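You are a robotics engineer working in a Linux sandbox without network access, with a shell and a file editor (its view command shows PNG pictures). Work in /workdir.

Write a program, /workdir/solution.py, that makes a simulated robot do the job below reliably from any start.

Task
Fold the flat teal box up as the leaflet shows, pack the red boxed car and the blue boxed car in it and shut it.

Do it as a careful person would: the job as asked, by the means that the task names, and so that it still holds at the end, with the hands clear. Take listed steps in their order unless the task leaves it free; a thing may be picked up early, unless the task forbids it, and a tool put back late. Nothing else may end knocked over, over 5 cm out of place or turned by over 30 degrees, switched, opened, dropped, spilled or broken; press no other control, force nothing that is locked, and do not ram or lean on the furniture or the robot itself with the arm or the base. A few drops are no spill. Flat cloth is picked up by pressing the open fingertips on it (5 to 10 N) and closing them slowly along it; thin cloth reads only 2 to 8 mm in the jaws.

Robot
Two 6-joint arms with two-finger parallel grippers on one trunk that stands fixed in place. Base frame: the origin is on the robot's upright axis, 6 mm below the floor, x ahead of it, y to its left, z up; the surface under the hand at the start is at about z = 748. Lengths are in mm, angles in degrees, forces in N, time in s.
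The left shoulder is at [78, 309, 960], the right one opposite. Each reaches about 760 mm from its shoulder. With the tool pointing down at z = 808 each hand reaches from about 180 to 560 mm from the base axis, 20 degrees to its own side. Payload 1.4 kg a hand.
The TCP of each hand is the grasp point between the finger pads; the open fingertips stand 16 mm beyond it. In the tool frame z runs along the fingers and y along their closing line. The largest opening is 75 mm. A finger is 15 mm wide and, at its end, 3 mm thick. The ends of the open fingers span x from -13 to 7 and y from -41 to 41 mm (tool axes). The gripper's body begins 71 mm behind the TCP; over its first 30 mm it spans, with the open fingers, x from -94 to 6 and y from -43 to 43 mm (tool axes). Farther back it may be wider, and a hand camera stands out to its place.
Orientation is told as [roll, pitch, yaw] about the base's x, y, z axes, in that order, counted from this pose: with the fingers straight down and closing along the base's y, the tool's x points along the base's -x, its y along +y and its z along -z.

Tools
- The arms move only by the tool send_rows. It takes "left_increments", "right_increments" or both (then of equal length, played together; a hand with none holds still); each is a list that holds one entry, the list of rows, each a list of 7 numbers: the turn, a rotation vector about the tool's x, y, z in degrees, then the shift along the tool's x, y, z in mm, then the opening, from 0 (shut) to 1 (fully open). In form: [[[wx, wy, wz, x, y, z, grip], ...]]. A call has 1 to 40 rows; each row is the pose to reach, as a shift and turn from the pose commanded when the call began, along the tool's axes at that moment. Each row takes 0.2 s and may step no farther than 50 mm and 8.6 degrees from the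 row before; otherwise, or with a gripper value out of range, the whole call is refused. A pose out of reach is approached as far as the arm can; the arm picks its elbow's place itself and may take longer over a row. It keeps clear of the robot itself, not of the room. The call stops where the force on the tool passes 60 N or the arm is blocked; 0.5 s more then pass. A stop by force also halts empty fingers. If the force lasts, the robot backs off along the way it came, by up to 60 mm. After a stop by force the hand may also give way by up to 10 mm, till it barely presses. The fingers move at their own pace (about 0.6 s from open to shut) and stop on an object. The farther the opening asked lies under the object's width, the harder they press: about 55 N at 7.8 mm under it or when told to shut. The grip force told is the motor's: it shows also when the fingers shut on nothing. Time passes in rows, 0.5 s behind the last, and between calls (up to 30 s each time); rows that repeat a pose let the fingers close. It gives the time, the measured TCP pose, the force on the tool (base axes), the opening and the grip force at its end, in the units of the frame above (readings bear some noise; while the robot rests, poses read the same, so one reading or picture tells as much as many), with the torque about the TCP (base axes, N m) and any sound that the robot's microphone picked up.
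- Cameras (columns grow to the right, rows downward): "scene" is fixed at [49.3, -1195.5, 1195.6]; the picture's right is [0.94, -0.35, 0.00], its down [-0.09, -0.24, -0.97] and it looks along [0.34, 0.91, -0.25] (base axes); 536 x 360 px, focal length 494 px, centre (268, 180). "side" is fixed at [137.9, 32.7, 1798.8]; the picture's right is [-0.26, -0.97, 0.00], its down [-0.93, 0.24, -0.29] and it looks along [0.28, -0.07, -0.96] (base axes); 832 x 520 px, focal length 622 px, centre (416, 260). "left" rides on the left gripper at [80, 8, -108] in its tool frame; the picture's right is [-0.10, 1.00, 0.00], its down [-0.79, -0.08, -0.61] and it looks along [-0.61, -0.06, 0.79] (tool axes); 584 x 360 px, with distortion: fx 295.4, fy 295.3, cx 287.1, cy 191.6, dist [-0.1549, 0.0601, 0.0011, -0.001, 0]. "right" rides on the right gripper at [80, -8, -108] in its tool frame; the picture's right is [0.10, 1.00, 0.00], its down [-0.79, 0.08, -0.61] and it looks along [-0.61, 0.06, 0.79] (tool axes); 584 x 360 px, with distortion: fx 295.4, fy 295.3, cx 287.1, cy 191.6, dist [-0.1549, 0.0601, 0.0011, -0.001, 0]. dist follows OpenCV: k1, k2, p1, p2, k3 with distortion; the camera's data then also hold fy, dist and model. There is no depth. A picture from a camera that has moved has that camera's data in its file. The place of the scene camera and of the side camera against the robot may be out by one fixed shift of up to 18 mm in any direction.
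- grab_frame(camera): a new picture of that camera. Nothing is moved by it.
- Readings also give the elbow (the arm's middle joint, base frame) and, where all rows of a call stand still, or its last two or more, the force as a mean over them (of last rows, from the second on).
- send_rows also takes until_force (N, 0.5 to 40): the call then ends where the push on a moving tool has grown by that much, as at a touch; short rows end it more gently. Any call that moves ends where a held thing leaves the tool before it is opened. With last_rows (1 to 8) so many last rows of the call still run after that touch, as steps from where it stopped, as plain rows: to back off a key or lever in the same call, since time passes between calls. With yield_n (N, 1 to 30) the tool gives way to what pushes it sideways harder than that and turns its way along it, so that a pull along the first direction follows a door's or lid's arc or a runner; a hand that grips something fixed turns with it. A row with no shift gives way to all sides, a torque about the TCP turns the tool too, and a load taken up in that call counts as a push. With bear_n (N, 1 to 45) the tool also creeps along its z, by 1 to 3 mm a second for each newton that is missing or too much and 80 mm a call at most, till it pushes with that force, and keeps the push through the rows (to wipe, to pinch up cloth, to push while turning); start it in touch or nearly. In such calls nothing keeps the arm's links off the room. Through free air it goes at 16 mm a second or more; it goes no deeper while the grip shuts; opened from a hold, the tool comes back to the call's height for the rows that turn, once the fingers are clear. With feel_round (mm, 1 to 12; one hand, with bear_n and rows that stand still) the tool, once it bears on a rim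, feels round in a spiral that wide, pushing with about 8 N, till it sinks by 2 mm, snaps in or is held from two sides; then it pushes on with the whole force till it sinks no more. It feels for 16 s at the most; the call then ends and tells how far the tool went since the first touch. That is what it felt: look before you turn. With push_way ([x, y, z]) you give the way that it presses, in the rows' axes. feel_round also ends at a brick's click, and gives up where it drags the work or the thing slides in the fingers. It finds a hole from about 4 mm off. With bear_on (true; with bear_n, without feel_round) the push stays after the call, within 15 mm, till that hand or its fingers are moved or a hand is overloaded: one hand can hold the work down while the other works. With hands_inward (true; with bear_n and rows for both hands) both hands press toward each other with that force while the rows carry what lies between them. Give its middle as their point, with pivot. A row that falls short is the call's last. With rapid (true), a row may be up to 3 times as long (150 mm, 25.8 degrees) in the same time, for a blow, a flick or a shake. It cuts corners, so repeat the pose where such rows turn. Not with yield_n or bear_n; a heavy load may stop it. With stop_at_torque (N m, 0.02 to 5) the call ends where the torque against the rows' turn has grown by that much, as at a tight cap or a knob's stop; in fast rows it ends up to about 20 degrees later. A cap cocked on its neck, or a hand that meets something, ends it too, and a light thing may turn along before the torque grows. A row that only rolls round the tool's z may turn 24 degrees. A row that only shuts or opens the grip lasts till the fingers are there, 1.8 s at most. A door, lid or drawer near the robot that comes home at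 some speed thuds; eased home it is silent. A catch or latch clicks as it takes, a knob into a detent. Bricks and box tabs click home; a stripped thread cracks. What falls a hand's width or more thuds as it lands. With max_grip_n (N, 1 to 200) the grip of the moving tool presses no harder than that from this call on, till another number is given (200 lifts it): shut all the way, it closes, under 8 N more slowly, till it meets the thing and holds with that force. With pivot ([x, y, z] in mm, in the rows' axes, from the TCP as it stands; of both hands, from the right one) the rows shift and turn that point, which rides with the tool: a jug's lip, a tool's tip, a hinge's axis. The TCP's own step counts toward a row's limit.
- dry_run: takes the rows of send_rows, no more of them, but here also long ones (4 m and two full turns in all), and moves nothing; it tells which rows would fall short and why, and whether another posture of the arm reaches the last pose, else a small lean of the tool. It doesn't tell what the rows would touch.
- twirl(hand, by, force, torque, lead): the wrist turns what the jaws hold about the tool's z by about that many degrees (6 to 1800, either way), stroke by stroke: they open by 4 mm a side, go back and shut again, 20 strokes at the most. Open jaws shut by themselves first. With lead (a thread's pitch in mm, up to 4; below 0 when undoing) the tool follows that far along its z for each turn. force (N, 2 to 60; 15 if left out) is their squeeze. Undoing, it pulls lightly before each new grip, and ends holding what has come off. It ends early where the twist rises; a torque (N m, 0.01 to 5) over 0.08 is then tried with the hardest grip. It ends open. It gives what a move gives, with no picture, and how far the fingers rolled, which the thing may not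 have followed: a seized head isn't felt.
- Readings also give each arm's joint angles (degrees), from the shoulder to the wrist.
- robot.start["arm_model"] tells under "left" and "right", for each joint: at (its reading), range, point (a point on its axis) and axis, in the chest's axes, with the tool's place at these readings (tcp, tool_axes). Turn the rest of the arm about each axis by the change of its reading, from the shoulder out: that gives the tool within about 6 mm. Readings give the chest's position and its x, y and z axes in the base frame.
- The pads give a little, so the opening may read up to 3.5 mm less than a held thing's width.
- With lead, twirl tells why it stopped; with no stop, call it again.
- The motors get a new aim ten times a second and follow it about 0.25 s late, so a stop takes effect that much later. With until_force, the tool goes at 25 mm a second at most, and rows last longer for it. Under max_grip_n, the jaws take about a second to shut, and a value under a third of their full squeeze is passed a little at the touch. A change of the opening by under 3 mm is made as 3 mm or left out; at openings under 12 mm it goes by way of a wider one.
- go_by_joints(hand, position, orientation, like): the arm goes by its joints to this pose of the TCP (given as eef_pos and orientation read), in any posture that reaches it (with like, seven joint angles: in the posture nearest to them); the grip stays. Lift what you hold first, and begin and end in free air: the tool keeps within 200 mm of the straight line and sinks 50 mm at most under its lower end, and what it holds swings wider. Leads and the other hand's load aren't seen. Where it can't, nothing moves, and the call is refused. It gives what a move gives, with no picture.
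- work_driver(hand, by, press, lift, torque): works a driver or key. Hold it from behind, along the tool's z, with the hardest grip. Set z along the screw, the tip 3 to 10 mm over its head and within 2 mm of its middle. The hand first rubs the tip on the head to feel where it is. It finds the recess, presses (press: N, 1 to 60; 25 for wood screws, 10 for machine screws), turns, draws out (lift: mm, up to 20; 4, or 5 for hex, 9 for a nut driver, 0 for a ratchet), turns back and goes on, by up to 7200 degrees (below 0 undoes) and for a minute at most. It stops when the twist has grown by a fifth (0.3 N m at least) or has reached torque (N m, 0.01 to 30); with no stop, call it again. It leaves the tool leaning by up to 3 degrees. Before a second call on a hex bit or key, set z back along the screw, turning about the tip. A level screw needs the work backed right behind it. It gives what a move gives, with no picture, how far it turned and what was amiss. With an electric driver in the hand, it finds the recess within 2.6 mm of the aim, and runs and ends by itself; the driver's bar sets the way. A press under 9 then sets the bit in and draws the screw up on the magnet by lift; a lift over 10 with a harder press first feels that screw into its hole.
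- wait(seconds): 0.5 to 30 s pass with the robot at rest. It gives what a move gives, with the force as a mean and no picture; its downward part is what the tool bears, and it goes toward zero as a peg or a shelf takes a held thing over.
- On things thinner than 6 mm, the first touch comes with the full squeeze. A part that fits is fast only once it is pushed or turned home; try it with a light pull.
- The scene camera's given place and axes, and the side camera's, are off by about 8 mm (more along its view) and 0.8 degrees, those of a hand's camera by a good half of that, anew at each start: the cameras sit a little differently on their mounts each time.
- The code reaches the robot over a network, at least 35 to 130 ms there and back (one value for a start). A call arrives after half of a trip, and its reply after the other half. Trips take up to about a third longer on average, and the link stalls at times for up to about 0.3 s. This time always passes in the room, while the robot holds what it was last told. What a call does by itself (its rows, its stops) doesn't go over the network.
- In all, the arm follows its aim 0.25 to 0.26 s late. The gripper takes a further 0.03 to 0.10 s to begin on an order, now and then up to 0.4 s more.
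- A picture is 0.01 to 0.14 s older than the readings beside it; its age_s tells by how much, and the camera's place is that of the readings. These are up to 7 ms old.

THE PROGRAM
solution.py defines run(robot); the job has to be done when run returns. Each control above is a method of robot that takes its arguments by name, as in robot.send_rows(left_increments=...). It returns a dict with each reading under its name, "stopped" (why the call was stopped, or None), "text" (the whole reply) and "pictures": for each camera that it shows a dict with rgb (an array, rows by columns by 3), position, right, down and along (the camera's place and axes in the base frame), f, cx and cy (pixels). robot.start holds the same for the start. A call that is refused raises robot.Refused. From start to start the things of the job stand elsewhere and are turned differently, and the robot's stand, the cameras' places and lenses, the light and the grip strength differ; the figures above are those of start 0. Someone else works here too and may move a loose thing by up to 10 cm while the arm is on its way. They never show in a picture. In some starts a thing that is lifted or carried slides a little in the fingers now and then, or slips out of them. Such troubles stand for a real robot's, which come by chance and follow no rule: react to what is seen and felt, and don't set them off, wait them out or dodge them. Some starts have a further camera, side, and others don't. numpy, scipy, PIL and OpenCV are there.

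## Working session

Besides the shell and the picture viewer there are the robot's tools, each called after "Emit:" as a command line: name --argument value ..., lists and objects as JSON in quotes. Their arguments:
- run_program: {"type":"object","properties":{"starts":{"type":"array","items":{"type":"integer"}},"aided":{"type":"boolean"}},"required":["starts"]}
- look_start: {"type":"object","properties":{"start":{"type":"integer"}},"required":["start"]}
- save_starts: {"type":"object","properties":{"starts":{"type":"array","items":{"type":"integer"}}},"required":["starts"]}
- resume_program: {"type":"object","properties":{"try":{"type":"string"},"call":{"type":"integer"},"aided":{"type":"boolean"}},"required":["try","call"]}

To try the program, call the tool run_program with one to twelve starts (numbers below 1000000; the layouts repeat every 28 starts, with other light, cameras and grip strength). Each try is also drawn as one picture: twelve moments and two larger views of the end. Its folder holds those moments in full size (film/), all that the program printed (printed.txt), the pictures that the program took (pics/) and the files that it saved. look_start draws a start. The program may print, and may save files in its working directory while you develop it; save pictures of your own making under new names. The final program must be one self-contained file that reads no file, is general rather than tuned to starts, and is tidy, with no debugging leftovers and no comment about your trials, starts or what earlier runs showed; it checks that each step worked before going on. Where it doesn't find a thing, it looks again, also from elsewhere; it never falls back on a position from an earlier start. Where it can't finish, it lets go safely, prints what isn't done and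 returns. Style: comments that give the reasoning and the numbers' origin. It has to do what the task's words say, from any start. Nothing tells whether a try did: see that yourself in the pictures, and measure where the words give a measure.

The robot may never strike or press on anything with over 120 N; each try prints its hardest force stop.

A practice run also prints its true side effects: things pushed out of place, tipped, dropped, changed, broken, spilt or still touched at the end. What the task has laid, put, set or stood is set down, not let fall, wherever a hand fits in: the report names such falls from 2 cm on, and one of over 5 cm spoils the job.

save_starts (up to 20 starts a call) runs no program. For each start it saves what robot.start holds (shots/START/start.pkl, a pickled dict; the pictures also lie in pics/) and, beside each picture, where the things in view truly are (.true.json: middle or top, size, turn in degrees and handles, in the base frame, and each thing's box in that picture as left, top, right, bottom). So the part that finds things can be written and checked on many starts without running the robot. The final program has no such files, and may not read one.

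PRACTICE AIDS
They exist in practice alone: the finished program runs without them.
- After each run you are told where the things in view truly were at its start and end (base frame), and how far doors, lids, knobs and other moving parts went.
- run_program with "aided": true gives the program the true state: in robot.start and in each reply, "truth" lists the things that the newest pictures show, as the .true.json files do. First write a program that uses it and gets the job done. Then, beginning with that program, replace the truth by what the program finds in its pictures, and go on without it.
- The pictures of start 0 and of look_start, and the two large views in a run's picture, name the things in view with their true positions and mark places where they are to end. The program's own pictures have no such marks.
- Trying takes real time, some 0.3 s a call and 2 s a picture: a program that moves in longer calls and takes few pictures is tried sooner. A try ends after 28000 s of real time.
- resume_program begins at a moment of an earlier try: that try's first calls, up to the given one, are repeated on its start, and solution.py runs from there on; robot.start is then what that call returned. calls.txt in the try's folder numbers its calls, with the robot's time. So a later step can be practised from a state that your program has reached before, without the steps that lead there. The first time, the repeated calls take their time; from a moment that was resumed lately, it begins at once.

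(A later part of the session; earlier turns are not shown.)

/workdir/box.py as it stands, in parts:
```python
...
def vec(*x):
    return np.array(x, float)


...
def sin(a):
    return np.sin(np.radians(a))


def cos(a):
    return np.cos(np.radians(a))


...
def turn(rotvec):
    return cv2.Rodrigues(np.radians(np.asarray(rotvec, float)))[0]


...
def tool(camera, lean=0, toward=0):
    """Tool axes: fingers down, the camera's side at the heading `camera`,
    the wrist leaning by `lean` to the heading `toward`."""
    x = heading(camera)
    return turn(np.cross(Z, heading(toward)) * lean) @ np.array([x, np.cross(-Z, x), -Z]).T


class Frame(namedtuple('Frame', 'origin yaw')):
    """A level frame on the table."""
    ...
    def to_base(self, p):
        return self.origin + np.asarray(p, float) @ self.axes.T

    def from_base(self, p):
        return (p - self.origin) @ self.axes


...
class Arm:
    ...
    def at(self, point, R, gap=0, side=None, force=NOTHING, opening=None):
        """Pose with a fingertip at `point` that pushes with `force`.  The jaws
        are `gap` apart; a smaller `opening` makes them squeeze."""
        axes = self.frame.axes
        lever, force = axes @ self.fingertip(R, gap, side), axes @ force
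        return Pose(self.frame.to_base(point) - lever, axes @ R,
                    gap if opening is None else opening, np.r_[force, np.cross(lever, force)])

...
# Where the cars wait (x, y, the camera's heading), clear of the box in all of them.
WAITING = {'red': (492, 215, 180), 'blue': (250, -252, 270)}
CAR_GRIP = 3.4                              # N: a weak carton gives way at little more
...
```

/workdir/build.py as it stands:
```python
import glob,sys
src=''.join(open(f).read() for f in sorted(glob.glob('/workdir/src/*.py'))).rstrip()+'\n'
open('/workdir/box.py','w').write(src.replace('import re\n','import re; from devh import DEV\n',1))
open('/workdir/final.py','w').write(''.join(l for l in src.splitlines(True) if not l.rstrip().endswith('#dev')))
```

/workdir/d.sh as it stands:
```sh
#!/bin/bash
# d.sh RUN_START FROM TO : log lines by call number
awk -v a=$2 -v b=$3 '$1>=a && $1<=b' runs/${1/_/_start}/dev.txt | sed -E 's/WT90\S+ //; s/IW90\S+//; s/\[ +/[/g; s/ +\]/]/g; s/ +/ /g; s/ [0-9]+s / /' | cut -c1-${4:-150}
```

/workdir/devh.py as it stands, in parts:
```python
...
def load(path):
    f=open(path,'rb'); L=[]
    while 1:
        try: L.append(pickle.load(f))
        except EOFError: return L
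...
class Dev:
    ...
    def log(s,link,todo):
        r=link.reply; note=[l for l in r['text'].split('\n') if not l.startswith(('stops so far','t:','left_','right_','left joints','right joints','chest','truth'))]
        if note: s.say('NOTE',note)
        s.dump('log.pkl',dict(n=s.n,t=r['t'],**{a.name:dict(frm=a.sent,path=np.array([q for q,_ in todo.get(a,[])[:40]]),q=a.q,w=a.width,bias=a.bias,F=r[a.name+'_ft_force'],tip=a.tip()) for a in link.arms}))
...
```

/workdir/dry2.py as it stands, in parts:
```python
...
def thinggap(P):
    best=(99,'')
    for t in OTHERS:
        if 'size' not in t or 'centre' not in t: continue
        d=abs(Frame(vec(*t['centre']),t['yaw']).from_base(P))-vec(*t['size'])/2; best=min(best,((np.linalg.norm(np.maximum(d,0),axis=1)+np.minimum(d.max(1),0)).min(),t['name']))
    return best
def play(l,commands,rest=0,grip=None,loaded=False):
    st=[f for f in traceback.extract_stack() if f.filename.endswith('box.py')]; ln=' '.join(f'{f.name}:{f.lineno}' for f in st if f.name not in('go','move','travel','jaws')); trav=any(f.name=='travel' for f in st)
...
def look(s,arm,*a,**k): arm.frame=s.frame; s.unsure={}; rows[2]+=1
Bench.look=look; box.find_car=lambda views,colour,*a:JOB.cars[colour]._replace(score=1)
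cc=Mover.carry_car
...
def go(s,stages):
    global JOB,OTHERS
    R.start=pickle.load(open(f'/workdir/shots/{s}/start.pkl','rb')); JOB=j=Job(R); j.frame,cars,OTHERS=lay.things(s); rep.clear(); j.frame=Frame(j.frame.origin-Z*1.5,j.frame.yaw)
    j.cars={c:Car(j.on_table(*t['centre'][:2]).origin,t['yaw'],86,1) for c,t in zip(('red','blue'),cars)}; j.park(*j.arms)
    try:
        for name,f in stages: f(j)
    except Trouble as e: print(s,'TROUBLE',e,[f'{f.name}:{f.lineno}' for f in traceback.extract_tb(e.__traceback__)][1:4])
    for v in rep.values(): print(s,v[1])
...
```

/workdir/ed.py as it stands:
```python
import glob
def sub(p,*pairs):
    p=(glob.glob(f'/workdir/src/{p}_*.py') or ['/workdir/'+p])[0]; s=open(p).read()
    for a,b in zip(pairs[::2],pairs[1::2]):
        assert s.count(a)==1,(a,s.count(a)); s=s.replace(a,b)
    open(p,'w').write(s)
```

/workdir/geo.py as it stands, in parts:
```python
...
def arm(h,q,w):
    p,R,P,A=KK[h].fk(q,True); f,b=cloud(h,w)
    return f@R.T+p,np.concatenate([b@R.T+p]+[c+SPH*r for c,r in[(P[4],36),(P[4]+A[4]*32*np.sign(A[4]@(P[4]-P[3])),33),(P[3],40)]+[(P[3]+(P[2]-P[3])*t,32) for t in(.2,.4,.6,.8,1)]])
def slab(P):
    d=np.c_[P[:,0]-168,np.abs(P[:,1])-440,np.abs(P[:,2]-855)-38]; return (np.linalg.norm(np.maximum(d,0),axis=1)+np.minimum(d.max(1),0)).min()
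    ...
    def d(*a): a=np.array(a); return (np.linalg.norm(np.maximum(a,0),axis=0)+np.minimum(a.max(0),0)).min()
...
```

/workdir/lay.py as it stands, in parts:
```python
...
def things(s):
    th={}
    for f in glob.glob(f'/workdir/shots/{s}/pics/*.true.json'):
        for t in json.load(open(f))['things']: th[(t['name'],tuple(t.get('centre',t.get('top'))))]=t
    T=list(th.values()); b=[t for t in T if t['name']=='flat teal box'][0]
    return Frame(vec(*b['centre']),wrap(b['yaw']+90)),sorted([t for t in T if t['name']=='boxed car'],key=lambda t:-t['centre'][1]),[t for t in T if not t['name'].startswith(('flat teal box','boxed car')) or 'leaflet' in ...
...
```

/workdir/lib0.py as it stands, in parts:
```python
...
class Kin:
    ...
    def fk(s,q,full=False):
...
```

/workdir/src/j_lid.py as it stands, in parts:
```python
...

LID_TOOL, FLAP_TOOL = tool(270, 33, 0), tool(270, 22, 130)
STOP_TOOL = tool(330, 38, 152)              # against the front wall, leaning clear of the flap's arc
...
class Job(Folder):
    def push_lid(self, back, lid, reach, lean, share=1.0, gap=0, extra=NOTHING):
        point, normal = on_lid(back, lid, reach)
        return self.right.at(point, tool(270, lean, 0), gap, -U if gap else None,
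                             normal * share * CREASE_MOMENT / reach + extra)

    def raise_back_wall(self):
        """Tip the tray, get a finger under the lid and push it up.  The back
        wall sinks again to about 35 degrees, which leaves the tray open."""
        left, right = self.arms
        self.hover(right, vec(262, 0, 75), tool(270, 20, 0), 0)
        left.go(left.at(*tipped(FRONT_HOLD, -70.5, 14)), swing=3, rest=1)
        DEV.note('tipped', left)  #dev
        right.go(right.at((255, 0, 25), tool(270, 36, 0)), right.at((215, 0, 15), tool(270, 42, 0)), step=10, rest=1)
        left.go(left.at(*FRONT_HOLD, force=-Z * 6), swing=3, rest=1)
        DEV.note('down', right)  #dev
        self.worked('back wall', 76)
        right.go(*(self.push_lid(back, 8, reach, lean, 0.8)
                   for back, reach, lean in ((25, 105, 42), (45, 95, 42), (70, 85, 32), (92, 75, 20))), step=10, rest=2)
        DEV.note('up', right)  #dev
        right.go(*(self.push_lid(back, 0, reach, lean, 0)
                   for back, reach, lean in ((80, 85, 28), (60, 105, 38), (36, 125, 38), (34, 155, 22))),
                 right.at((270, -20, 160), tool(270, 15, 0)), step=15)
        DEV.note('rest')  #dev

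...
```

```bash
cd /workdir && ./d.sh 110_311 78 135 170 | grep -v " nip "; ./d.sh 110_311 470 560 | grep -v " nip "
```

```text
79 look l 0.96/186 [-2.9 2.1 0.2 0.2] RS?31/33~1.5
82 shut [1.3 -45.1 -3.9] 65.8 g13 <333 72 741 24 0> 
83 broken [-0.4 -41.5 -4.5] 48.0 g3 RS82
84 top 110 39 [-1.6 -41.4 -6.1] 26.4 g0 <333 73 741 24 0> RS121
85 NOTE ["left hand out of reach, approached as far as the arm can: row 1 (row 1: the arm would meet the robot's body; short by 5.0 mm and 0.0 degrees)"]
85 TROUBLE left hand out of reach, approached as far as the arm can: row 1 (row 1: the arm would meet the robot's body; short by 5.0 mm and 0.0 degrees) lay_out:1858 rais
95 let go <296 240 855 0 70> FW-32 IW-6 LBE-7 RS78 WT-6
97 look l 0.99/176 [-2.4 -0.9 -4.7 -0.3] FW0/-10~0.7 LBE0/-7~0.7 RS?68/69~1.3
99 bring right [0. -81.6 14.5] [334. 0. -0.]
101 look r 0.71/241 [-0.6 2.8 -3.6 -1.1] FW0/-10~0.7
104 pinched [0.4 -79.1 15.9] 2.0 g60 <328 164 747 -1 3> FW-10 IW1 LBE1 RS68 WT1
105 carried [1.7 -78.9 12.9] 2.0 g60 <341 1 745 1 3> BW2 FW-8
110 look r 0.81/204 [0.9 1.5 -3.3 -1.2] FW0/-8~0.7
113 car red [355. 310. 741.3] -2 score 0.80 err [-1.7 3.1 -0.4]
115 car red [356.5 308.5 741.3] -2 score 0.95 err [-0.2 1.6 -0.4]
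470 gripped blue [270. 0. -0.] [251.3 -195. 9.5] 34.3 g5 
472 over 68 [129.4 -136. 69.] 34.3 g4 
473 NOTE ['stopped in row 9 (right hand): the held thing left the tool; the commanded pose is now the measured one']
473 TROUBLE stopped in row 9 (right hand): the held thing left the tool; the commanded pose is now the measured pack_blue:1919 pack:1363 carry_car:130
483 let go 
485 look l 0.92/225 [0.4 -0.4 0.2 0.5] BW?36/36~1.1 FL?66/66~1.8 LBE?90/90~1.3 LW?92/92~1.6 RBE?90/91~1.6 RW?90/92~0.8
489 car blue [433. -351.5 741.3] 82 score 0.32 err [187.7 -304.5 -19.4]
491 car blue [450. -368.5 741.3] 162 score 0.29 err [204.7 -321.5 60.6]
493 car blue [180. -409.5 741.3] 88 score 0.34 err [-65.3 -362.5 -14.4]
495 car blue [240. -46.5 741.3] 102 score 0.58 err [-5.3 0.5 0.6]
498 car blue [241.5 -43. 741.3] 100 score 0.62 err [-3.8 4. -1.9]
541 gripped blue [280. -5. 6.] [57.1 -116.6 9.3] 30.8 g4 <364 42 741 -61 0> 
543 over 68 [128.3 -134.2 68.7] 30.8 g4 
544 NOTE ['stopped in row 4 (right hand): the held thing left the tool; the commanded pose is now the measured one']
547 set blue [1.3 1.5 3.4] [29.7 -28.6 11.2] 30.1 g0 <360 41 741 -60 0> 
551 look r 0.93/199 [-2.9 -0.4 1.2 0.1] 
551 car blue [300.2 14.2 744.3] 112 score 0.64 err [-4.1 4.2 -0.4]
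552 SAVED 10
554 look l 0.98/180 [-0.6 -1.7 -0.1 -0.1] 
557 look r 0.92/361 [-1. -4.9 -0.7 0.5] 
```

```bash
cd /workdir && cat geo.py lay.py rl.py; sed -i 's/^Bench.look=look; /Arm.feel_shut=lambda s,w,f:s.jaws(35); Arm.within_reach=lambda s,p:p; Job.check_shut=lambda s:0\nBench.look=look; /' dry2.py; python dry2.py full 19 25 2 2>&1 | grep -E "room|Error|line" | cut -c1-200
```

```text
from core import *
from scipy.spatial import cKDTree
ST=pickle.load(open('/workdir/shots/6/start.pkl','rb')); KK={h:Kin(ST,h) for h in('left','right')}
def tool(z,x):
    z=np.array(z,float); z/=np.linalg.norm(z); x=np.array(x,float); x-=z*(x@z); x/=np.linalg.norm(x); return np.array([x,np.cross(z,x),z]).T
def grid(*r,s=6): return np.stack(np.meshgrid(*[np.linspace(a,b,max(2,int((b-a)/s)+1)) for a,b in r]),-1).reshape(-1,3)
def cloud(h,w):
    sg=1 if h=='left' else -1; F=[]
    for z in np.arange(16,-62,-4.):
        x0=np.interp(-z,[-16,0,20,35,52],[-5,-20,-40,-55,-94]); t=np.interp(-z,[-16,0,20,40,55],[2.2,5,11,19,27])
        for x in np.linspace(x0,6,max(2,int((6-x0)/6))):
            for s in(-1,1): F+=[(x,s*(w/2+.5),z),(x,s*min(w/2+.5+t,max(45,w/2+8)),z)]
    body=grid((-94,6),(-45,45),(-85,-62),s=10)
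    cyl=[(-44.5+29*np.cos(a),29*np.sin(a),z) for a in np.linspace(0,6.28,16) for z in range(-200,-84,10)]
    cam=np.r_[grid((73,103),(8*sg-12,8*sg+12),(-135,-105),s=10),np.linspace((-15,0,-150),(80,8*sg,-130),12)]
    return np.array(F),np.r_[body,cyl,cam]
SPH=np.array([v for v in grid((-1,1),(-1,1),(-1,1),s=1) if v.any()]); SPH/=np.linalg.norm(SPH,axis=1)[:,None]
def arm(h,q,w):
    p,R,P,A=KK[h].fk(q,True); f,b=cloud(h,w)
    return f@R.T+p,np.concatenate([b@R.T+p]+[c+SPH*r for c,r in[(P[4],36),(P[4]+A[4]*32*np.sign(A[4]@(P[4]-P[3])),33),(P[3],40)]+[(P[3]+(P[2]-P[3])*t,32) for t in(.2,.4,.6,.8,1)]])
def slab(P):
    d=np.c_[P[:,0]-168,np.abs(P[:,1])-440,np.abs(P[:,2]-855)-38]; return (np.linalg.norm(np.maximum(d,0),axis=1)+np.minimum(d.max(1),0)).min()
def ik(h,p,R,q0=None):
    best=None
    for q in ([q0] if q0 is not None else [])+[np.array([np.degrees(np.arctan2(p[1]-KK[h].pt[0][1],p[0]-60)),30,90,40,90,r]) for r in(-70,70)]:
        q,e,m=KK[h].ik(p,R,q); q[5]=(q[5]+180)%360-180; m=np.minimum(q-KK[h].rng[:,0],KK[h].rng[:,1]-q).min()
        if e>1: m=-99
        if best is None or m>best[1]: best=(q,m)
        if m>0: break
    return best
def chk(h,c,yaw,tip,R,w=0,zt=738,q0=None):
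    B=rv([0,0,yaw]); Rw=B@R; p=np.array([*c,zt])+B@np.array(tip,float)-Rw@TIP
    q,m=ik(h,p,Rw,q0)
    return q,m,slab(np.concatenate(arm(h,q,w)))
def room(P,z):
    """clearance to the zones where other things stand in some layout"""
    def d(*a): a=np.array(a); return (np.linalg.norm(np.maximum(a,0),axis=0)+np.minimum(a.max(0),0)).min()
    x,y,h=P[:,0],P[:,1],P[:,2]-z
    return min(d(315-x,328-y,h-173),d(445+.6*h-x,300-abs(y),h-265),d(265-y,h-28),d(y+225,h-28),d(608+.55*h-x,h-265))
import json,glob,numpy as np,cv2
from box import *
def things(s):
    th={}
    for f in glob.glob(f'/workdir/shots/{s}/pics/*.true.json'):
        for t in json.load(open(f))['things']: th[(t['name'],tuple(t.get('centre',t.get('top'))))]=t
    T=list(th.values()); b=[t for t in T if t['name']=='flat teal box'][0]
    return Frame(vec(*b['centre']),wrap(b['yaw']+90)),sorted([t for t in T if t['name']=='boxed car'],key=lambda t:-t['centre'][1]),[t for t in T if not t['name'].startswith(('flat teal box','boxed car')) or 'leaflet' in t['name']]
def px(p): p=np.asarray(p,float); return np.stack([600-p[...,1],780-p[...,0]],-1).astype(np.int32)
def rect(t):
    c=vec(*t.get('centre',t.get('top'))); s=t.get('size',[10,10,10]); return Frame(c,t.get('yaw',0)).to_base([(a*s[0]/2,b*s[1]/2,0) for a,b in((1,1),(1,-1),(-1,-1),(-1,1))])
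def blank(im,f,ang,col):
    sh=Shape(ang)
    for p,R,t in zip(PANELS.values(),sh.R,sh.t): cv2.polylines(im,[px(f.to_base(p.corners@R.T+t))],True,col,1)
def canvas():
    im=np.full((680,1200,3),255,np.uint8)
    for x in range(100,800,100): cv2.line(im,(0,780-x),(1200,780-x),(220,)*3); cv2.putText(im,str(x),(0,780-x),0,.4,0)
    for y in range(-500,600,100): cv2.line(im,(600-y,0),(600-y,680),(220,)*3); cv2.putText(im,str(y),(600-y,12),0,.4,0)
    return im
if __name__=='__main__':
    im=canvas()
    for s in range(28):
        f,c,o=things(s)
        for t in o:
            h=t.get('size',[0,0,0])[2]; cv2.polylines(im,[px(rect(t))],True,(0,140,255) if h>45 else (90,)*3,1)
            p=vec(*t.get('centre',t.get('top')))
            if abs(p[1])<330 and p[0]<600: cv2.putText(im,str(s),px(p).tolist(),0,.4,(0,0,0)); print(s,t['name'],p,t.get('size'),t.get('yaw'))
        cv2.polylines(im,[px(rect(c[0]))],True,(170,170,255),1); cv2.polylines(im,[px(rect(c[1]))],True,(255,190,170),1)
    w={'left wall':85,'right wall':70,'left front ear':-35,'left back ear':-35,'right front ear':78}
    blank(im,Frame(vec(335,0,0),0),{},(0,160,0)); blank(im,Frame(vec(388,36,0),-54),w,(160,160,0)); blank(im,Frame(vec(305,70,0),-68),{**w,'front wall':90,'wall top':90,'inner wall':90,'left front ear':90},(160,0,160))
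    cv2.imwrite('v/a.png',im)
"""replay looks: rl.py run:n run:n ... -> v/rl.png"""
from vt import *
import box
def rebuild(run,L):
    job=Job(FakeRobot(load(f'/workdir/runs/{run}/start.pkl')[0]))
    for a,(q,w,e) in zip(job.arms,L['arms']): a.q,a.width,a.errors=q,w,e
    job.frame=Frame(*L['frame']); job.angles=dict(L['angles']); job.unsure=dict(L['unsure']); job.link.picture=lambda a:L['c']
    DEV.dry=True; DEV.box=L['box']; DEV.ang=L['ang']
    try: DEV.off=pickle.load(open(f'/workdir/runs/{run}/state_1.pkl','rb'))[3]
    except Exception:
        import glob; g=glob.glob(f'/workdir/runs/*_{run.split("_")[1]}/state_*.pkl'); DEV.off=pickle.load(open(sorted(g)[-1],'rb'))[3] if g else None
    return job,job.arms[L['h']=='right']
def replay(run,L):
    job,arm=rebuild(run,L); got=[]
    DEV.look=lambda j,v,f,t:got.append((v,f))
    try: job.look(arm)
    except Trouble as e: pass
    return job,*got[-1]
if __name__=='__main__':
    ims=[]
    for a in sys.argv[1:]:
        run,n=a.split(':'); run=run if 'start' in run else run.replace('_','_start'); L=[l for l in load(f'/workdir/runs/{run}/looks.pkl') if l['n']==int(n)][-1]
        job,v,f=replay(run,L); ims.append(draw(v,f,1.3,f'{a} {f.share:.2f}/{f.found} {DEV.rel(f.frame)}'))
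    ims+=[ims[0]*0]*(len(ims)%2 if len(ims)>1 else 0)
    cv2.imwrite('/workdir/v/rl.png',np.vstack([np.hstack(ims[i:i+2]) for i in range(0,len(ims),2)]))
```

View /workdir/runs/110_start311/film.png

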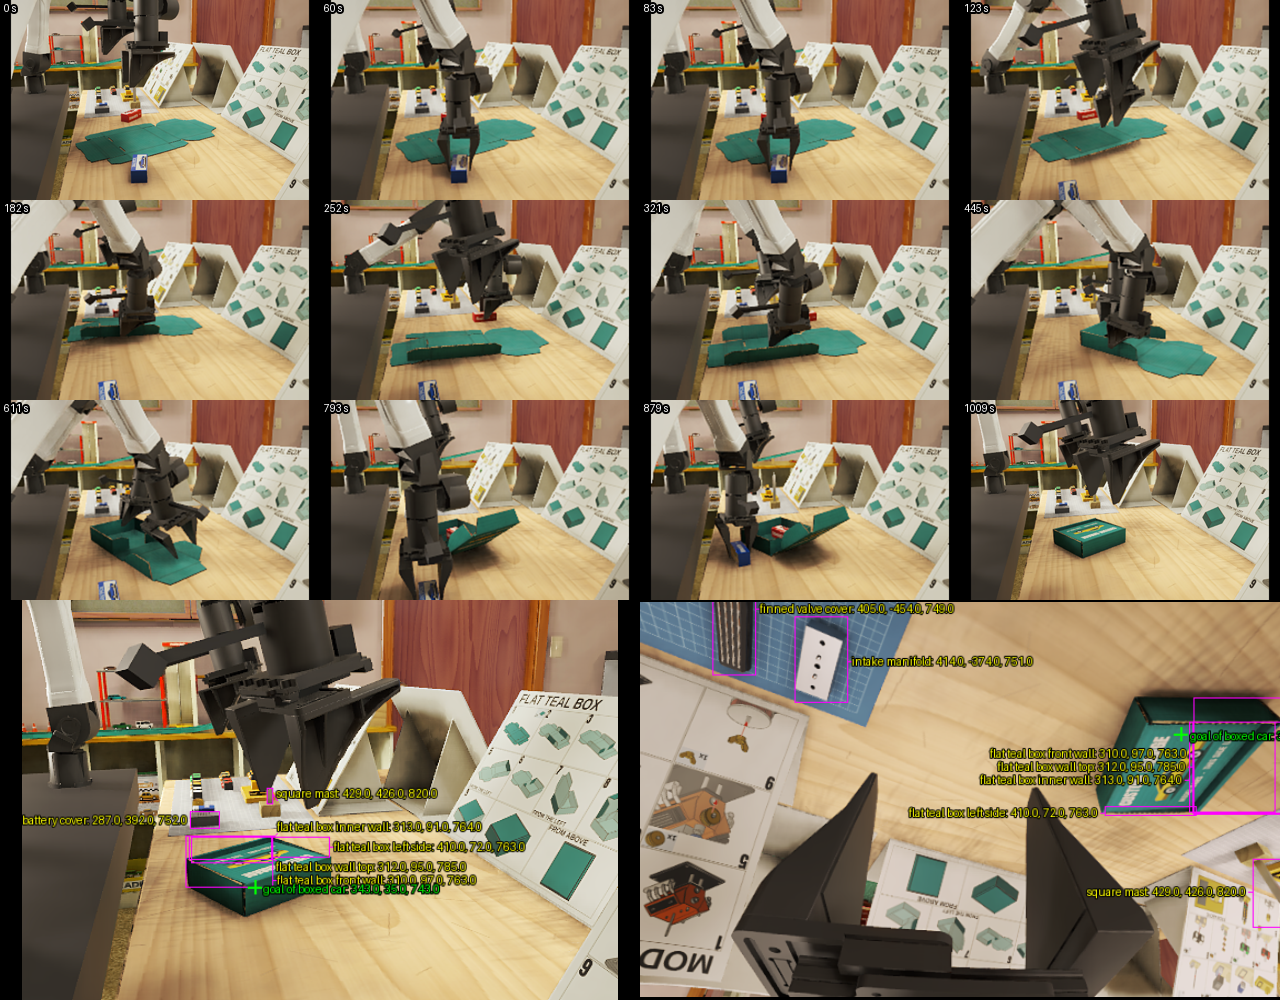

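```bash
cd /workdir && python dry2.py full 19 2>&1 | tail -20 | cut -c1-200; python - <<'EOF'
import lay
for s in (2,19,25,15):
    f,c,o=lay.things(s)
    for t in o:
        if 'leaflet' in t['name']: print(s,t['name'],t['centre'],t['size'],t['yaw'],t.get('tilt'))
EOF
python - <<'EOF'
import sys; sys.path.insert(0,'/workdir')
from devh import *
from box import *
import geo
for run,n,h in (('110_start215',346,'right'),('110_start305',351,'right'),('110_start305',470,'right'),('110_start305',471,'right'),('110_start311',85,'left'),('110_start311',84,'left')):
    L=[l for l in load(f'/workdir/runs/{run}/log.pkl') if l['n']==n][0]; a=L[h]
    print(run,n,'frm',a['frm'],'q',a['q'],a['F'])
    for q in [a['frm'],*a['path'][::4],a['q']]:
        p,R,P,A=geo.KK[h].fk(q,True); print('   ',q.round(),p.round(),'elbow',P[2].round(),'wrist',P[3].round(),P[4].round(), round(geo.slab(np.concatenate(geo.arm(h,q,30)))))
EOF
```

```text
19 fold_front:1885 roll_inner_wall:1650 l 1/2 tip[-56.  25.  23.] hands-2
19 fold_front:1885 roll_inner_wall:1656 l 0/2 tip[-56.  25.  22.] hands-2
19 fold_front:1885 roll_inner_wall:1658 l 2/12 tip[-65.  25.  21.] hands-2
19 fold_front:1886 lock_tabs:1674 r 2/6 tip[-77. -55.  43.] box right wall-0
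19 fold_front:1886 lock_tabs:1676 r 0/7 tip[-77. -55.  43.] box right wall-0
19 fold_front:1886 lock_tabs:1685 r 0/12 tip[-77. -55.  43.] box right wall-0
19 fold_front:1886 lock_tabs:1691 r 3/4 tip[-77. -35.  57.] box right wall-5
19 fold_front:1886 lock_tabs:1692 r 2/15 tip[-77. -35.  43.] box right wall-5
19 fold_front:1886 lock_tabs:1694 r 0/15 tip[-77. -35.  43.] box right wall-5
19 shut:1819 lower_lid:1776 stand_lid_up:1761 r 6/7 tip[95. -0. 79.] box flap-7
19 shut:1819 lower_lid:1776 stand_lid_up:1766 r 0/8 tip[89. -0. 77.] box left wing-6
19 shut:1819 lower_lid:1779 shove:326 r 0/1 tip[52. -0. 48.] box flap-9
19 shut:1819 lower_lid:1783 r 0/1 tip[47. -0. 51.] box lid-9
110_start215 346 frm [ 10.2  49.1  70.6  64.3  69.4 -13.5] q [  7.3  56.4  68.5  64.   59.7 -18.2] [1.1, 0.1, 0.2]
    [ 10.  49.  71.  64.  69. -13.] [ 448. -180.  834.] elbow [ 276. -261. 1133.] wrist [ 515. -218. 1064.] [ 548. -212.  987.] 201
    [  9.  51.  70.  64.  67. -15.] [ 448. -180.  825.] elbow [ 281. -263. 1127.] wrist [ 519. -224. 1052.] [ 551. -219.  975.] 201
    [  6.  59.  67.  64.  57. -20.] [ 447. -179.  791.] elbow [ 304. -273. 1097.] wrist [ 536. -247. 1002.] [ 562. -244.  922.] 205
    [  7.  62.  68.  63.  51. -20.] [ 438. -157.  776.] elbow [ 310. -267. 1085.] wrist [ 535. -238.  975.] [ 558. -235.  894.] 200
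    [  7.  56.  69.  64.  60. -18.] [ 447. -178.  800.] elbow [ 298. -270. 1106.] wrist [ 531. -240. 1015.] [ 559. -236.  936.] 203
110_start305 351 frm [  7.7  47.3  75.3  64.7  67.9 -17.5] q [  6.   60.1  74.1  61.4  47.7 -23.4] [-0.8, -0.7, 0.7]
    [  8.  47.  75.  65.  68. -17.] [ 431. -199.  832.] elbow [ 272. -271. 1139.] wrist [ 508. -239. 1058.] [ 538. -235.  979.] 189
    [  7.  49.  75.  64.  65. -19.] [ 431. -198.  824.] elbow [ 277. -274. 1133.] wrist [ 512. -245. 1046.] [ 540. -242.  967.] 188
    [  4.  57.  72.  65.  56. -24.] [ 432. -196.  791.] elbow [ 301. -284. 1104.] wrist [ 528. -269.  996.] [ 549. -267.  915.] 192
    [  5.  60.  73.  63.  50. -24.] [ 424. -174.  776.] elbow [ 308. -279. 1092.] wrist [ 528. -260.  970.] [ 546. -258.  888.] 187
    [  6.  60.  74.  61.  48. -23.] [ 419. -163.  774.] elbow [ 307. -274. 1092.] wrist [ 524. -251.  964.] [ 542. -250.  882.] 183
110_start305 470 frm [  3.3  37.4  69.4  80.8  73.2 -22.5] q [  2.7  54.2  66.7  73.6  50.2 -27.4] [5.5, -0.7, 4.6]
    [  3.  37.  69.  81.  73. -23.] [ 418. -247.  925.] elbow [ 240. -289. 1170.] wrist [ 492. -275. 1156.] [ 521. -273. 1077.] 217
    [  3.  39.  70.  80.  71. -23.] [ 421. -243.  913.] elbow [ 247. -290. 1164.] wrist [ 498. -276. 1142.] [ 526. -274. 1063.] 212
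    [  2.  48.  68.  76.  63. -25.] [ 433. -226.  865.] elbow [ 276. -291. 1136.] wrist [ 522. -280. 1083.] [ 546. -279. 1002.] 202
    [  3.  56.  67.  74.  53. -27.] [ 432. -198.  829.] elbow [ 298. -288. 1109.] wrist [ 536. -277. 1027.] [ 553. -276.  945.] 197
    [  3.  54.  67.  74.  50. -27.] [ 439. -191.  842.] elbow [ 294. -289. 1114.] wrist [ 535. -277. 1040.] [ 554. -276.  959.] 200
110_start305 471 frm [  3.1  57.1  67.4  73.5  50.  -27.4] q [25.3 39.3 78.1 64.5 61.8  0.4] [0.1, -1.5, -0.3]
    [  3.  57.  67.  74.  50. -27.] [ 429. -188.  823.] elbow [ 301. -287. 1103.] wrist [ 537. -274. 1014.] [ 552. -273.  932.] 194
    [  4.  56.  69.  73.  50. -26.] [ 426. -183.  828.] elbow [ 297. -284. 1109.] wrist [ 533. -267. 1021.] [ 549. -266.  939.] 192
    [  7.  50.  72.  72.  51. -21.] [ 416. -162.  851.] elbow [ 281. -271. 1129.] wrist [ 518. -241. 1048.] [ 538. -238.  967.] 185
    [ 11.  46.  74.  71.  53. -17.] [ 406. -140.  873.] elbow [ 265. -260. 1144.] wrist [ 503. -214. 1075.] [ 528. -209.  995.] 182
    [ 16.  42.  77.  68.  55. -11.] [ 394. -115.  881.] elbow [ 250. -247. 1155.] wrist [ 485. -182. 1089.] [ 514. -174. 1011.] 176
    [21. 40. 78. 66. 58. -5.] [382. -89. 885.] elbow [ 238. -233. 1162.] wrist [ 466. -147. 1099.] [ 499. -135. 1023.] 168
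    [26. 39. 78. 64. 62.  1.] [370. -62. 889.] elbow [ 227. -220. 1165.] wrist [ 449. -113. 1108.] [ 483.  -97. 1033.] 161
    [25. 39. 78. 65. 62.  0.] [371. -66. 886.] elbow [ 229. -220. 1164.] wrist [ 451. -115. 1105.] [ 484. -100. 1030.] 160
110_start311 85 frm [ 30.6  39.7 133.7   2.4  83.2  56.6] q [ 30.9  33.2 129.5 -11.1  72.7  60.5] [0.3, -2.7, 23.4]
    [ 31.  40. 134.   2.  83.  57.] [263. 114. 691.] elbow [ 222.  204. 1163.] wrist [298. 159. 927.] [336. 136. 856.] -7
    [ 30.  40. 135.   2.  83.  56.] [259. 121. 688.] elbow [ 224.  205. 1163.] wrist [295. 164. 924.] [333. 142. 853.] -9
    [ 31.  33. 130. -11.  73.  60.] [343.  31. 759.] elbow [ 201.  216. 1181.] wrist [313. 149. 965.] [373. 113. 918.] 42
110_start311 84 frm [ 35.2  43.3 117.5  18.4  88.7  59.4] q [ 31.1  33.  129.  -10.6  73.   60.6] [2.6, -3.5, 24.4]
    [ 35.  43. 117.  18.  89.  59.] [297.  82. 701.] elbow [ 224.  184. 1152.] wrist [336. 105. 940.] [370.  82. 867.] 27
    [ 34.  42. 121.  16.  88.  59.] [290.  89. 700.] elbow [ 223.  189. 1156.] wrist [329. 116. 939.] [363.  93. 866.] 20
    [ 31.  40. 134.   2.  83.  57.] [263. 114. 691.] elbow [ 222.  204. 1163.] wrist [298. 159. 927.] [336. 136. 856.] -7
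    [ 31.  33. 129. -11.  73.  61.] [344.  29. 762.] elbow [ 200.  215. 1181.] wrist [314. 147. 967.] [374. 110. 921.] 44
```

View /workdir/runs/110_start215/film.png

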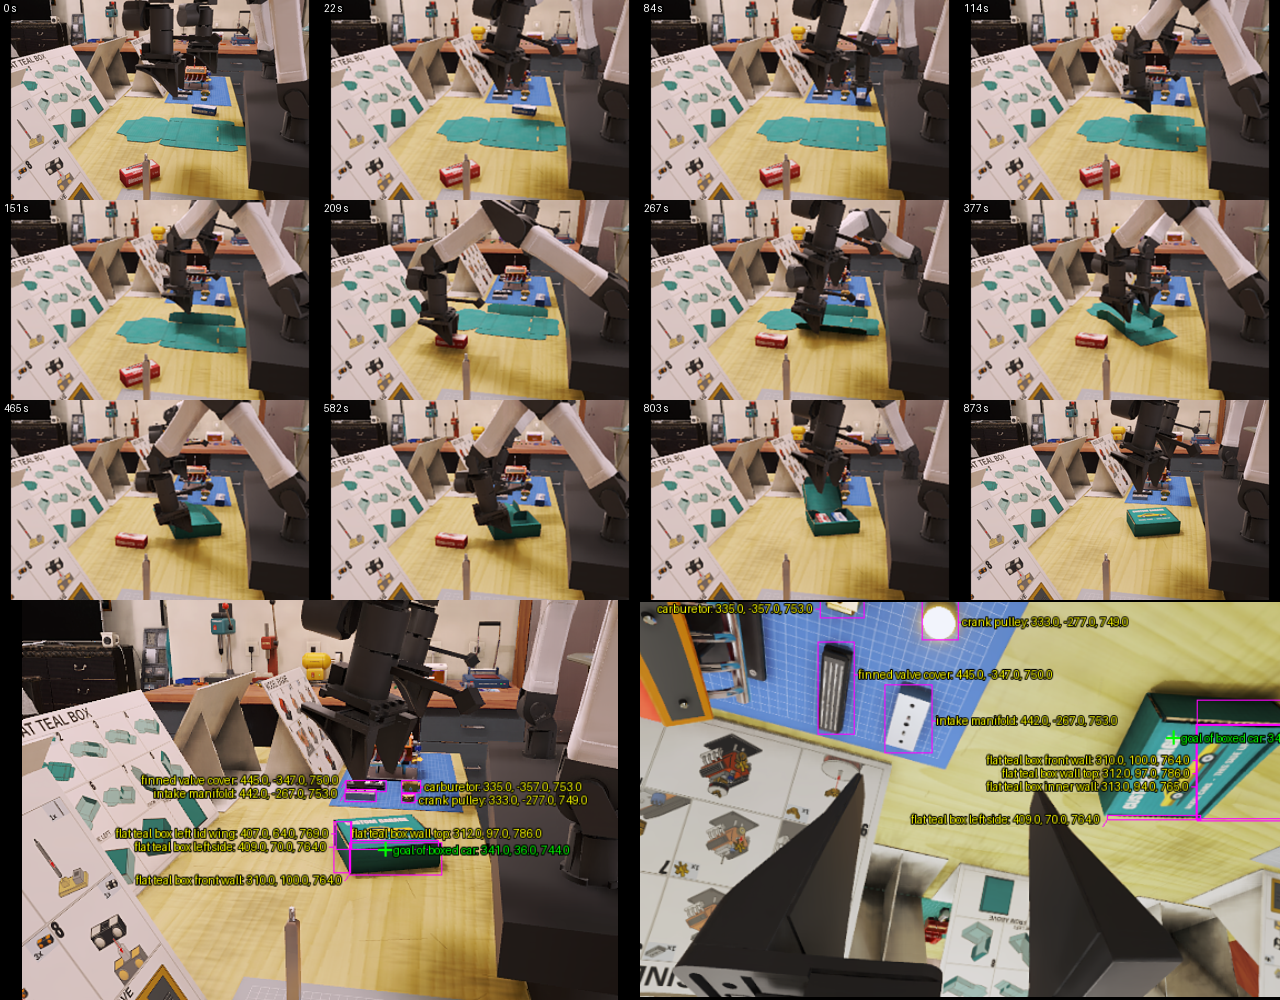

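```bash
cd /workdir && ls shots/19/pics shots/25/pics shots/2/pics; python - <<'EOF'
import sys; sys.path.insert(0,'/workdir')
from devh import *
import glob
seen={}
for f in sorted(glob.glob('/workdir/runs/*/start.pkl')):
    s=int(f.split('start')[1].strip('/'))%28
    try: st=load(f)[0]
    except Exception: continue
    for t in st.get('truth',[]):
        if 'leaflet' in t['name']: seen[s,t['name']]=(t['centre'],t['size'],t['yaw'],t.get('tilt'))
for k in sorted(seen): print(k,seen[k])
EOF
```

```text
shots/19/pics:
000_left.json
000_left.png
000_left.true.json
000_right.json
000_right.png
000_right.true.json
000_scene.json
000_scene.png
000_scene.true.json
000_side.json
000_side.png
000_side.true.json

shots/2/pics:
000_left.json
000_left.png
000_left.true.json
000_right.json
000_right.png
000_right.true.json
000_scene.json
000_scene.png
000_scene.true.json
000_side.json
000_side.png
000_side.true.json

shots/25/pics:
000_left.json
000_left.png
000_left.true.json
000_right.json
000_right.png
000_right.true.json
000_scene.json
000_scene.png
000_scene.true.json
000_side.json
000_side.png
000_side.true.json
(0, 'start tree leaflet') ([531.0, 519.0, 879.0], [420.0, 193.0, 265.0], -86.0, 0)
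(1, 'model engine leaflet') ([600.0, -562.0, 870.0], [420.0, 193.0, 265.0], -91.0, 0)
(4, 'model engine leaflet') ([576.0, -544.0, 868.0], [420.0, 193.0, 265.0], -89.0, 0)
(6, 'model engine leaflet') ([551.0, -656.0, 868.0], [420.0, 193.0, 265.0], -96.0, 0)
(11, 'start tree leaflet') ([603.0, 666.0, 878.0], [420.0, 193.0, 265.0], -85.0, 0)
(14, 'model engine leaflet') ([563.0, -558.0, 872.0], [420.0, 193.0, 265.0], -96.0, 0)
(17, 'start tree leaflet') ([502.0, 570.0, 880.0], [420.0, 193.0, 265.0], -85.0, 0)
(21, 'model engine leaflet') ([629.0, -537.0, 871.0], [420.0, 193.0, 265.0], -89.0, 0)
(25, 'model engine leaflet') ([579.0, -472.0, 869.0], [420.0, 193.0, 265.0], -86.0, 0)
(26, 'model engine leaflet') ([612.0, -652.0, 876.0], [420.0, 193.0, 265.0], -90.0, 0)
(26, 'start tree leaflet') ([622.0, 528.0, 876.0], [420.0, 193.0, 265.0], -90.0, 0)
(27, 'start tree leaflet') ([580.0, 569.0, 876.0], [420.0, 193.0, 265.0], -92.0, 0)
```

```bash
cd /workdir && python - <<'EOF'
from ed import sub
sub('lay.py',"    return Frame(vec(*b['centre']),wrap",'''    T=[t for t in T if 'leaflet' not in t['name']]
    for n,off,name in (('intake manifold',(173,-211),'engine leaflet'),('square mast',(194,170),'tree leaflet')):
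        for t in [t for t in T if t['name']==n][:1]: T.append(dict(name=name,centre=[*Frame(vec(*t['centre']),t['yaw']+90).to_base((*off,0))[:2],b['centre'][2]+131],size=[420,193,265],yaw=t['yaw']))
    return Frame(vec(*b['centre']),wrap''')
sub('dry2.py',"-vec(*t['size'])/2; best","-vec(*t['size'])/2\n        if 'leaflet' in t['name']: Q=Frame(vec(*t['centre']),t['yaw']+90).from_base(P); d[:,1]=np.maximum(d[:,1],(-96.5-Q[:,0])*cos(27)+(Q[:,2]+132)*sin(27))\n        best")
EOF
for s in 19 25 2 15 18 0 17; do python dry2.py full $s 2>&1 | grep -E "room|Error|line" | cut -c1-200; done
```

```text
(no output)
```

```bash
cd /workdir && python - <<'EOF'
import lay
for s in range(28):
    f,c,o=lay.things(s); print(s,[(t['name'][:6],[round(x) for x in t['centre'][:2]]) for t in o if 'leaf' in t['name'] or 'manif' in t['name'] or 'mast' in t['name']])
EOF
```

```text
0 [('square', [350, 336]), ('intake', [428, -461]), ('engine', [615, -659]), ('tree l', [532, 519])]
1 [('square', [424, 452]), ('tree l', [621, 619])]
2 []
3 [('square', [429, 426]), ('tree l', [629, 589])]
4 [('intake', [398, -337]), ('square', [364, 463]), ('engine', [575, -545]), ('tree l', [555, 636])]
5 [('square', [442, 400]), ('tree l', [630, 577])]
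6 [('square', [473, 370]), ('intake', [402, -427]), ('engine', [552, -655]), ('tree l', [684, 519])]
7 []
8 [('intake', [473, -330]), ('engine', [627, -555])]
9 [('square', [419, 443]), ('tree l', [604, 623])]
10 []
11 [('square', [425, 480]), ('intake', [516, -315]), ('engine', [707, -510]), ('tree l', [603, 666])]
12 [('square', [398, 371]), ('tree l', [598, 534])]
13 [('intake', [387, -393]), ('engine', [553, -610])]
14 [('intake', [412, -332]), ('square', [473, 466]), ('engine', [562, -560]), ('tree l', [684, 615])]
15 [('intake', [486, -246]), ('engine', [677, -441])]
16 [('square', [415, 353]), ('tree l', [620, 509])]
17 [('square', [323, 385]), ('intake', [406, -411]), ('engine', [597, -606]), ('tree l', [501, 571])]
18 [('intake', [411, -305]), ('engine', [557, -536])]
19 [('square', [347, 528]), ('tree l', [525, 714])]
20 [('square', [480, 450]), ('tree l', [685, 606])]
21 [('intake', [453, -328]), ('engine', [630, -536])]
22 [('intake', [365, -431]), ('engine', [519, -656])]
23 [('square', [386, 437]), ('tree l', [558, 629])]
24 [('intake', [338, -435]), ('engine', [492, -660])]
25 []
26 [('intake', [440, -441]), ('engine', [613, -652])]
27 [('square', [379, 407]), ('tree l', [579, 570])]
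```

```bash
cd /workdir && python - <<'EOF'
from ed import sub
sub('lay.py',"    for n,off,name in","""    M={1:(430,-349,-91),2:(395,-277,-86),3:(414,-374,-92),10:(470,-329,-91),12:(385,-429,-92),19:(442,-267,-85),25:(391,-274,-86),27:(365,-393,-92),23:(498,-355,-83)}
    if s in M:
        k0=things(15)[2]; m=[t for t in k0 if t['name']=='intake manifold'][0]
        for t in k0:
            if t['centre'][1]<0 and 'leaf' not in t['name']: T.append({**t,'yaw':M[s][2],'centre':Frame(vec(*M[s][:2],b['centre'][2]+10),M[s][2]).to_base(Frame(vec(*m['centre']),m['yaw']).from_base(vec(*t['centre'])))})
    for n,off,name in""")
EOF
for s in 19 25 2 15 18 0 17; do python dry2.py full $s 2>&1 | grep -E "room|Error|line" | cut -c1-200; done
```

```text
19 fold_back_wall:1906 raise_back_wall:1735 r 6/11 tip[247.  -0.  23.] room engine leaflet-14
19 shut:1819 lower_lid:1776 stand_lid_up:1757 r 9/10 tip[224.  -0.  64.] room engine leaflet-10
19 shut:1819 lower_lid:1776 stand_lid_up:1758 r 0/22 tip[219.  -0.  69.] room engine leaflet-2
25 lay_out:1851 put_aside:1338 carry_car:1304 r 11/12 tip[  24. -344.   19.] room crank pulley-3
25 lay_out:1851 put_aside:1339 set_car_down:1311 r 2/3 tip[  24. -344.    4.] room crank pulley-5
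25 lay_out:1851 put_aside:1339 set_car_down:1318 r 1/2 tip[  24. -344.    7.] room crank pulley-5
25 lay_out:1851 put_aside:1339 set_car_down:1320 r 0/5 tip[  24. -344.   21.] room crank pulley-2
25 fold_back_wall:1906 raise_back_wall:1735 r 6/11 tip[247.  -0.  23.] room engine leaflet-20
25 fold_back_wall:1906 raise_back_wall:1739 r 0/25 tip[213.  -0.  23.] room engine leaflet-0
25 pack_blue:1919 pack:1352 pick_car:1294 r 5/6 tip[ 232. -193.    8.] room crank pulley-6
25 pack_blue:1919 pack:1352 pick_car:1296 r 0/1 tip[ 232. -193.    8.] room crank pulley-5
25 pack_blue:1919 pack:1352 pick_car:1299 r 0/2 tip[ 232. -193.   14.] room crank pulley-5
25 shut:1819 lower_lid:1776 stand_lid_up:1757 r 6/10 tip[258.  -0.  81.] room engine leaflet-31
25 shut:1819 lower_lid:1776 stand_lid_up:1758 r 0/22 tip[219.  -0.  69.] room engine leaflet-20
2 lay_out:1851 put_aside:1339 set_car_down:1311 r 0/3 tip[-123. -320.   14.] room crank pulley-1
2 lay_out:1851 put_aside:1339 set_car_down:1318 r 1/2 tip[-123. -320.    7.] room crank pulley-1
2 fold_back_wall:1906 raise_back_wall:1735 r 6/11 tip[247.  -0.  23.] room engine leaflet-16
2 pack_blue:1919 pack:1352 pick_car:1294 r 5/6 tip[ 232. -193.    8.] room crank pulley-2
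2 pack_blue:1919 pack:1352 pick_car:1296 r 0/1 tip[ 232. -193.    8.] room crank pulley-1
2 pack_blue:1919 pack:1352 pick_car:1299 r 0/2 tip[ 232. -193.   14.] room crank pulley-1
2 shut:1819 lower_lid:1776 stand_lid_up:1757 r 6/10 tip[258.  -0.  81.] room engine leaflet-27
2 shut:1819 lower_lid:1776 stand_lid_up:1758 r 0/22 tip[219.  -0.  69.] room engine leaflet-16
```

```bash
cd /workdir && grep -n "tool(270, [0-9a-z]*, 0)" src/j_lid.py | cut -c1-160; python - <<'EOF'
from ed import sub
import lay
print([ (t['name'],t['size']) for t in lay.things(15)[2]])
sub('j','''LID_TOOL, FLAP_TOOL = tool(270, 33, 0), tool(270, 22, 130)''','''def lid_tool(u, lean):
    """Jaws along u, the wrist leaning away from the tray.  Far out it also
    leans toward the robot, which keeps it off the leaflets."""
    return turn(V * lean) @ tool(270, np.interp(u, (90, 200), (0, 15)), 270)


LID_TOOL, FLAP_TOOL = lid_tool(0, 33), tool(270, 22, 130)''',
"self.right.at(point, tool(270, lean, 0), gap","self.right.at(point, lid_tool(point[0], lean), gap",
"right.go(right.at((255, 0, 25), tool(270, 36, 0)), right.at((215, 0, 15), tool(270, 42, 0)), step=10, rest=1)",
"right.go(right.at((255, 0, 25), lid_tool(255, 36)), right.at((215, 0, 15), lid_tool(215, 42)), step=10, rest=1)")
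sub('h',"(250, -252, 270)","(248, -242, 270)")
sub('dry2.py',"        for name,f in stages: f(j)","""        base=list(OTHERS)
        for name,f in stages:
            OTHERS[:]=base+[dict(name=c+' car',centre=k.place+Z*14,size=[92,39,30],yaw=k.yaw) for c,k in j.cars.items() if name[:4] in('fold','roll')]
            f(j)""")
EOF
python build.py; for s in 19 25 2 15 18; do python dry2.py full $s 2>&1 | grep -E "room|Error|line|shelf|table" | cut -c1-200; done
```

```text
11:LID_TOOL, FLAP_TOOL = tool(270, 33, 0), tool(270, 22, 130)
20:        return self.right.at(point, tool(270, lean, 0), gap, -U if gap else None,
27:        self.hover(right, vec(262, 0, 75), tool(270, 20, 0), 0)
30:        right.go(right.at((255, 0, 25), tool(270, 36, 0)), right.at((215, 0, 15), tool(270, 42, 0)), step=10, rest=1)
39:                 right.at((270, -20, 160), tool(270, 15, 0)), step=15)
69:        self.hover(right, vec(280, -30, 170), tool(270, 15, 0), 72)
117:            self.hover(right, vec(70, 0, 130), tool(270, 20, 0), 70)
122:                 right.at((150, 0, 170), tool(270, 20, 0), OPEN), step=8)
[('carburetor', [32.0, 48.0, 22.0]), ('crank pulley', [29.0, 29.0, 14.0]), ('finned valve cover', [26.0, 96.0, 16.0]), ('intake manifold', [33.0, 70.0, 20.0]), ('engine leaflet', [420, 193, 265])]
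19 fold_front:1890 fold_ear:1572 l 4/5 tip[-92. 119.  13.] room red car-8
25 fold_front:1890 fold_ear:1572 l 4/5 tip[-92. 119.  13.] room red car-8
25 fold_back_wall:1912 raise_back_wall:1741 r 8/11 tip[231.  -0.  19.] room engine leaflet-17
25 fold_back_wall:1912 raise_back_wall:1745 r 0/25 tip[213.  -0.  23.] room engine leaflet-8
25 shut:1825 lower_lid:1782 stand_lid_up:1763 r 9/10 tip[224.  -0.  64.] room engine leaflet-8
25 shut:1825 lower_lid:1782 stand_lid_up:1764 r 0/22 tip[219.   0.  69.] room engine leaflet-5
2 fold_front:1890 fold_ear:1572 l 4/5 tip[-92. 119.  13.] room red car-7
2 fold_back_wall:1912 raise_back_wall:1741 r 8/11 tip[231.  -0.  19.] room engine leaflet-13
2 fold_back_wall:1912 raise_back_wall:1745 r 0/25 tip[213.  -0.  23.] room engine leaflet-4
2 shut:1825 lower_lid:1782 stand_lid_up:1763 r 9/10 tip[224.  -0.  64.] room engine leaflet-5
2 shut:1825 lower_lid:1782 stand_lid_up:1764 r 0/22 tip[219.   0.  69.] room engine leaflet-2
15 fold_front:1890 fold_ear:1572 l 4/5 tip[-92. 119.  13.] room red car-8
18 fold_front:1890 fold_ear:1572 l 4/5 tip[-92. 119.  13.] room red car-8
```

```bash
cd /workdir && for L in 22 28; do sed -i -E "s/\(90, 200\), \(0, [0-9]+\)\), 270/(90, 200), (0, $L)), 270/" src/j_lid.py; python build.py; echo L=$L; python dry2.py full 25 2>&1 | grep -E "back_wall|shut" | cut -c1-200; done
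```

```text
L=22
25 fold_back_wall:1912 raise_back_wall:1741 r 2/11 tip[258.   0.  50.] room engine leaflet-3
25 shut:1825 lower_lid:1782 stand_lid_up:1767 r 6/7 tip[95. -0. 79.] box flap-7
25 shut:1825 lower_lid:1782 stand_lid_up:1772 r 0/8 tip[89. -0. 77.] box left wing-6
25 shut:1825 lower_lid:1785 shove:326 r 0/1 tip[52. -0. 48.] box lid-9
25 shut:1825 lower_lid:1789 r 0/1 tip[47. -0. 51.] box flap-9
L=28
25 shut:1825 lower_lid:1782 stand_lid_up:1767 r 6/7 tip[95. -0. 79.] box flap-7
25 shut:1825 lower_lid:1782 stand_lid_up:1772 r 0/8 tip[89. -0. 77.] box left wing-6
25 shut:1825 lower_lid:1785 shove:326 r 0/1 tip[52. -0. 48.] box lid-9
25 shut:1825 lower_lid:1789 r 0/1 tip[47. -0. 51.] box flap-9
```

```bash
cd /workdir && sed -i -E "s/\(90, 200\), \(0, [0-9]+\)\), 270/(90, 200), (0, 24)), 270/" src/j_lid.py; python build.py; sed -n 84,96p runs/110_start311/calls.txt | cut -c1-200; python - <<'EOF'
import sys; sys.path.insert(0,'/workdir')
from devh import *
for L in load('/workdir/runs/110_start311/log.pkl'):
    if 83<=L['n']<=95:
        for h in('left','right'):
            a=L[h]
            if len(a['path']): print(L['n'],h,len(a['path']),a['q'],a['w'],a['F'],a['tip'])
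EOF
```

```text
84 156.3 s send_rows
85 157.6 s send_rows
86 158.6 s send_rows
87 159.7 s send_rows
88 161.5 s send_rows
89 162.5 s send_rows
90 163.3 s send_rows
91 164.2 s send_rows
92 166.6 s send_rows
93 167.4 s go_by_joints
94 168.3 s send_rows
95 169.1 s go_by_joints
96 171.3 s send_rows
83 left 8 [ 35.4  36.3 113.5  12.3  81.   62. ] 48.0 [-2.9, -0.7, 24.5] [ -0.4 -65.3   3.1]
84 left 6 [ 31.1  33.  129.  -10.6  73.   60.6] 26.4 [2.6, -3.5, 24.4] [ -1.6 -53.6   1.1]
85 left 3 [ 30.9  33.2 129.5 -11.1  72.7  60.5] 22.0 [0.3, -2.7, 23.4] [ -2.2 -50.7  -1.1]
86 left 2 [ 30.9  33.5 129.2 -11.   72.4  60.5] 26.2 [-0.2, -1.6, 24.7] [ -2.6 -51.9  -1.3]
87 left 1 [ 30.9  33.4 129.2 -12.4  71.2  60.8] 40.9 [1.8, -2.6, 26.7] [ -2.4 -57.7   2.9]
88 left 6 [ 29.5  22.7 134.2  18.4  80.   55.4] 42.5 [-2.5, -2.4, -2.5] [-46.   63.8  10.7]
89 right 2 [  7.5  -7.  115.8  54.9  87.3  -9. ] 75.0 [-1.8, -0.9, 0.1] [-125.9 -294.   201.1]
90 right 1 [  7.5  -7.  115.8  54.9  87.3  -9. ] 75.0 [-1.1, -0.3, -1.3] [-125.9 -294.   201.1]
91 right 1 [  7.5  -7.  115.8  54.9  87.3  -9. ] 75.0 [-2.1, -1.6, 0.0] [-125.9 -294.   201.1]
92 left 9 [ 19.8   7.4 103.2  71.9 104.2  -0.2] 75.0 [-3.8, -1.3, -3.3] [ 60.  177.4 204. ]
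94 right 1 [  7.3  -7.4 115.9  55.1  87.2  -9.1] 75.0 [7.7, 1.7, 2.5] [-127.  -294.2  202.1]
```

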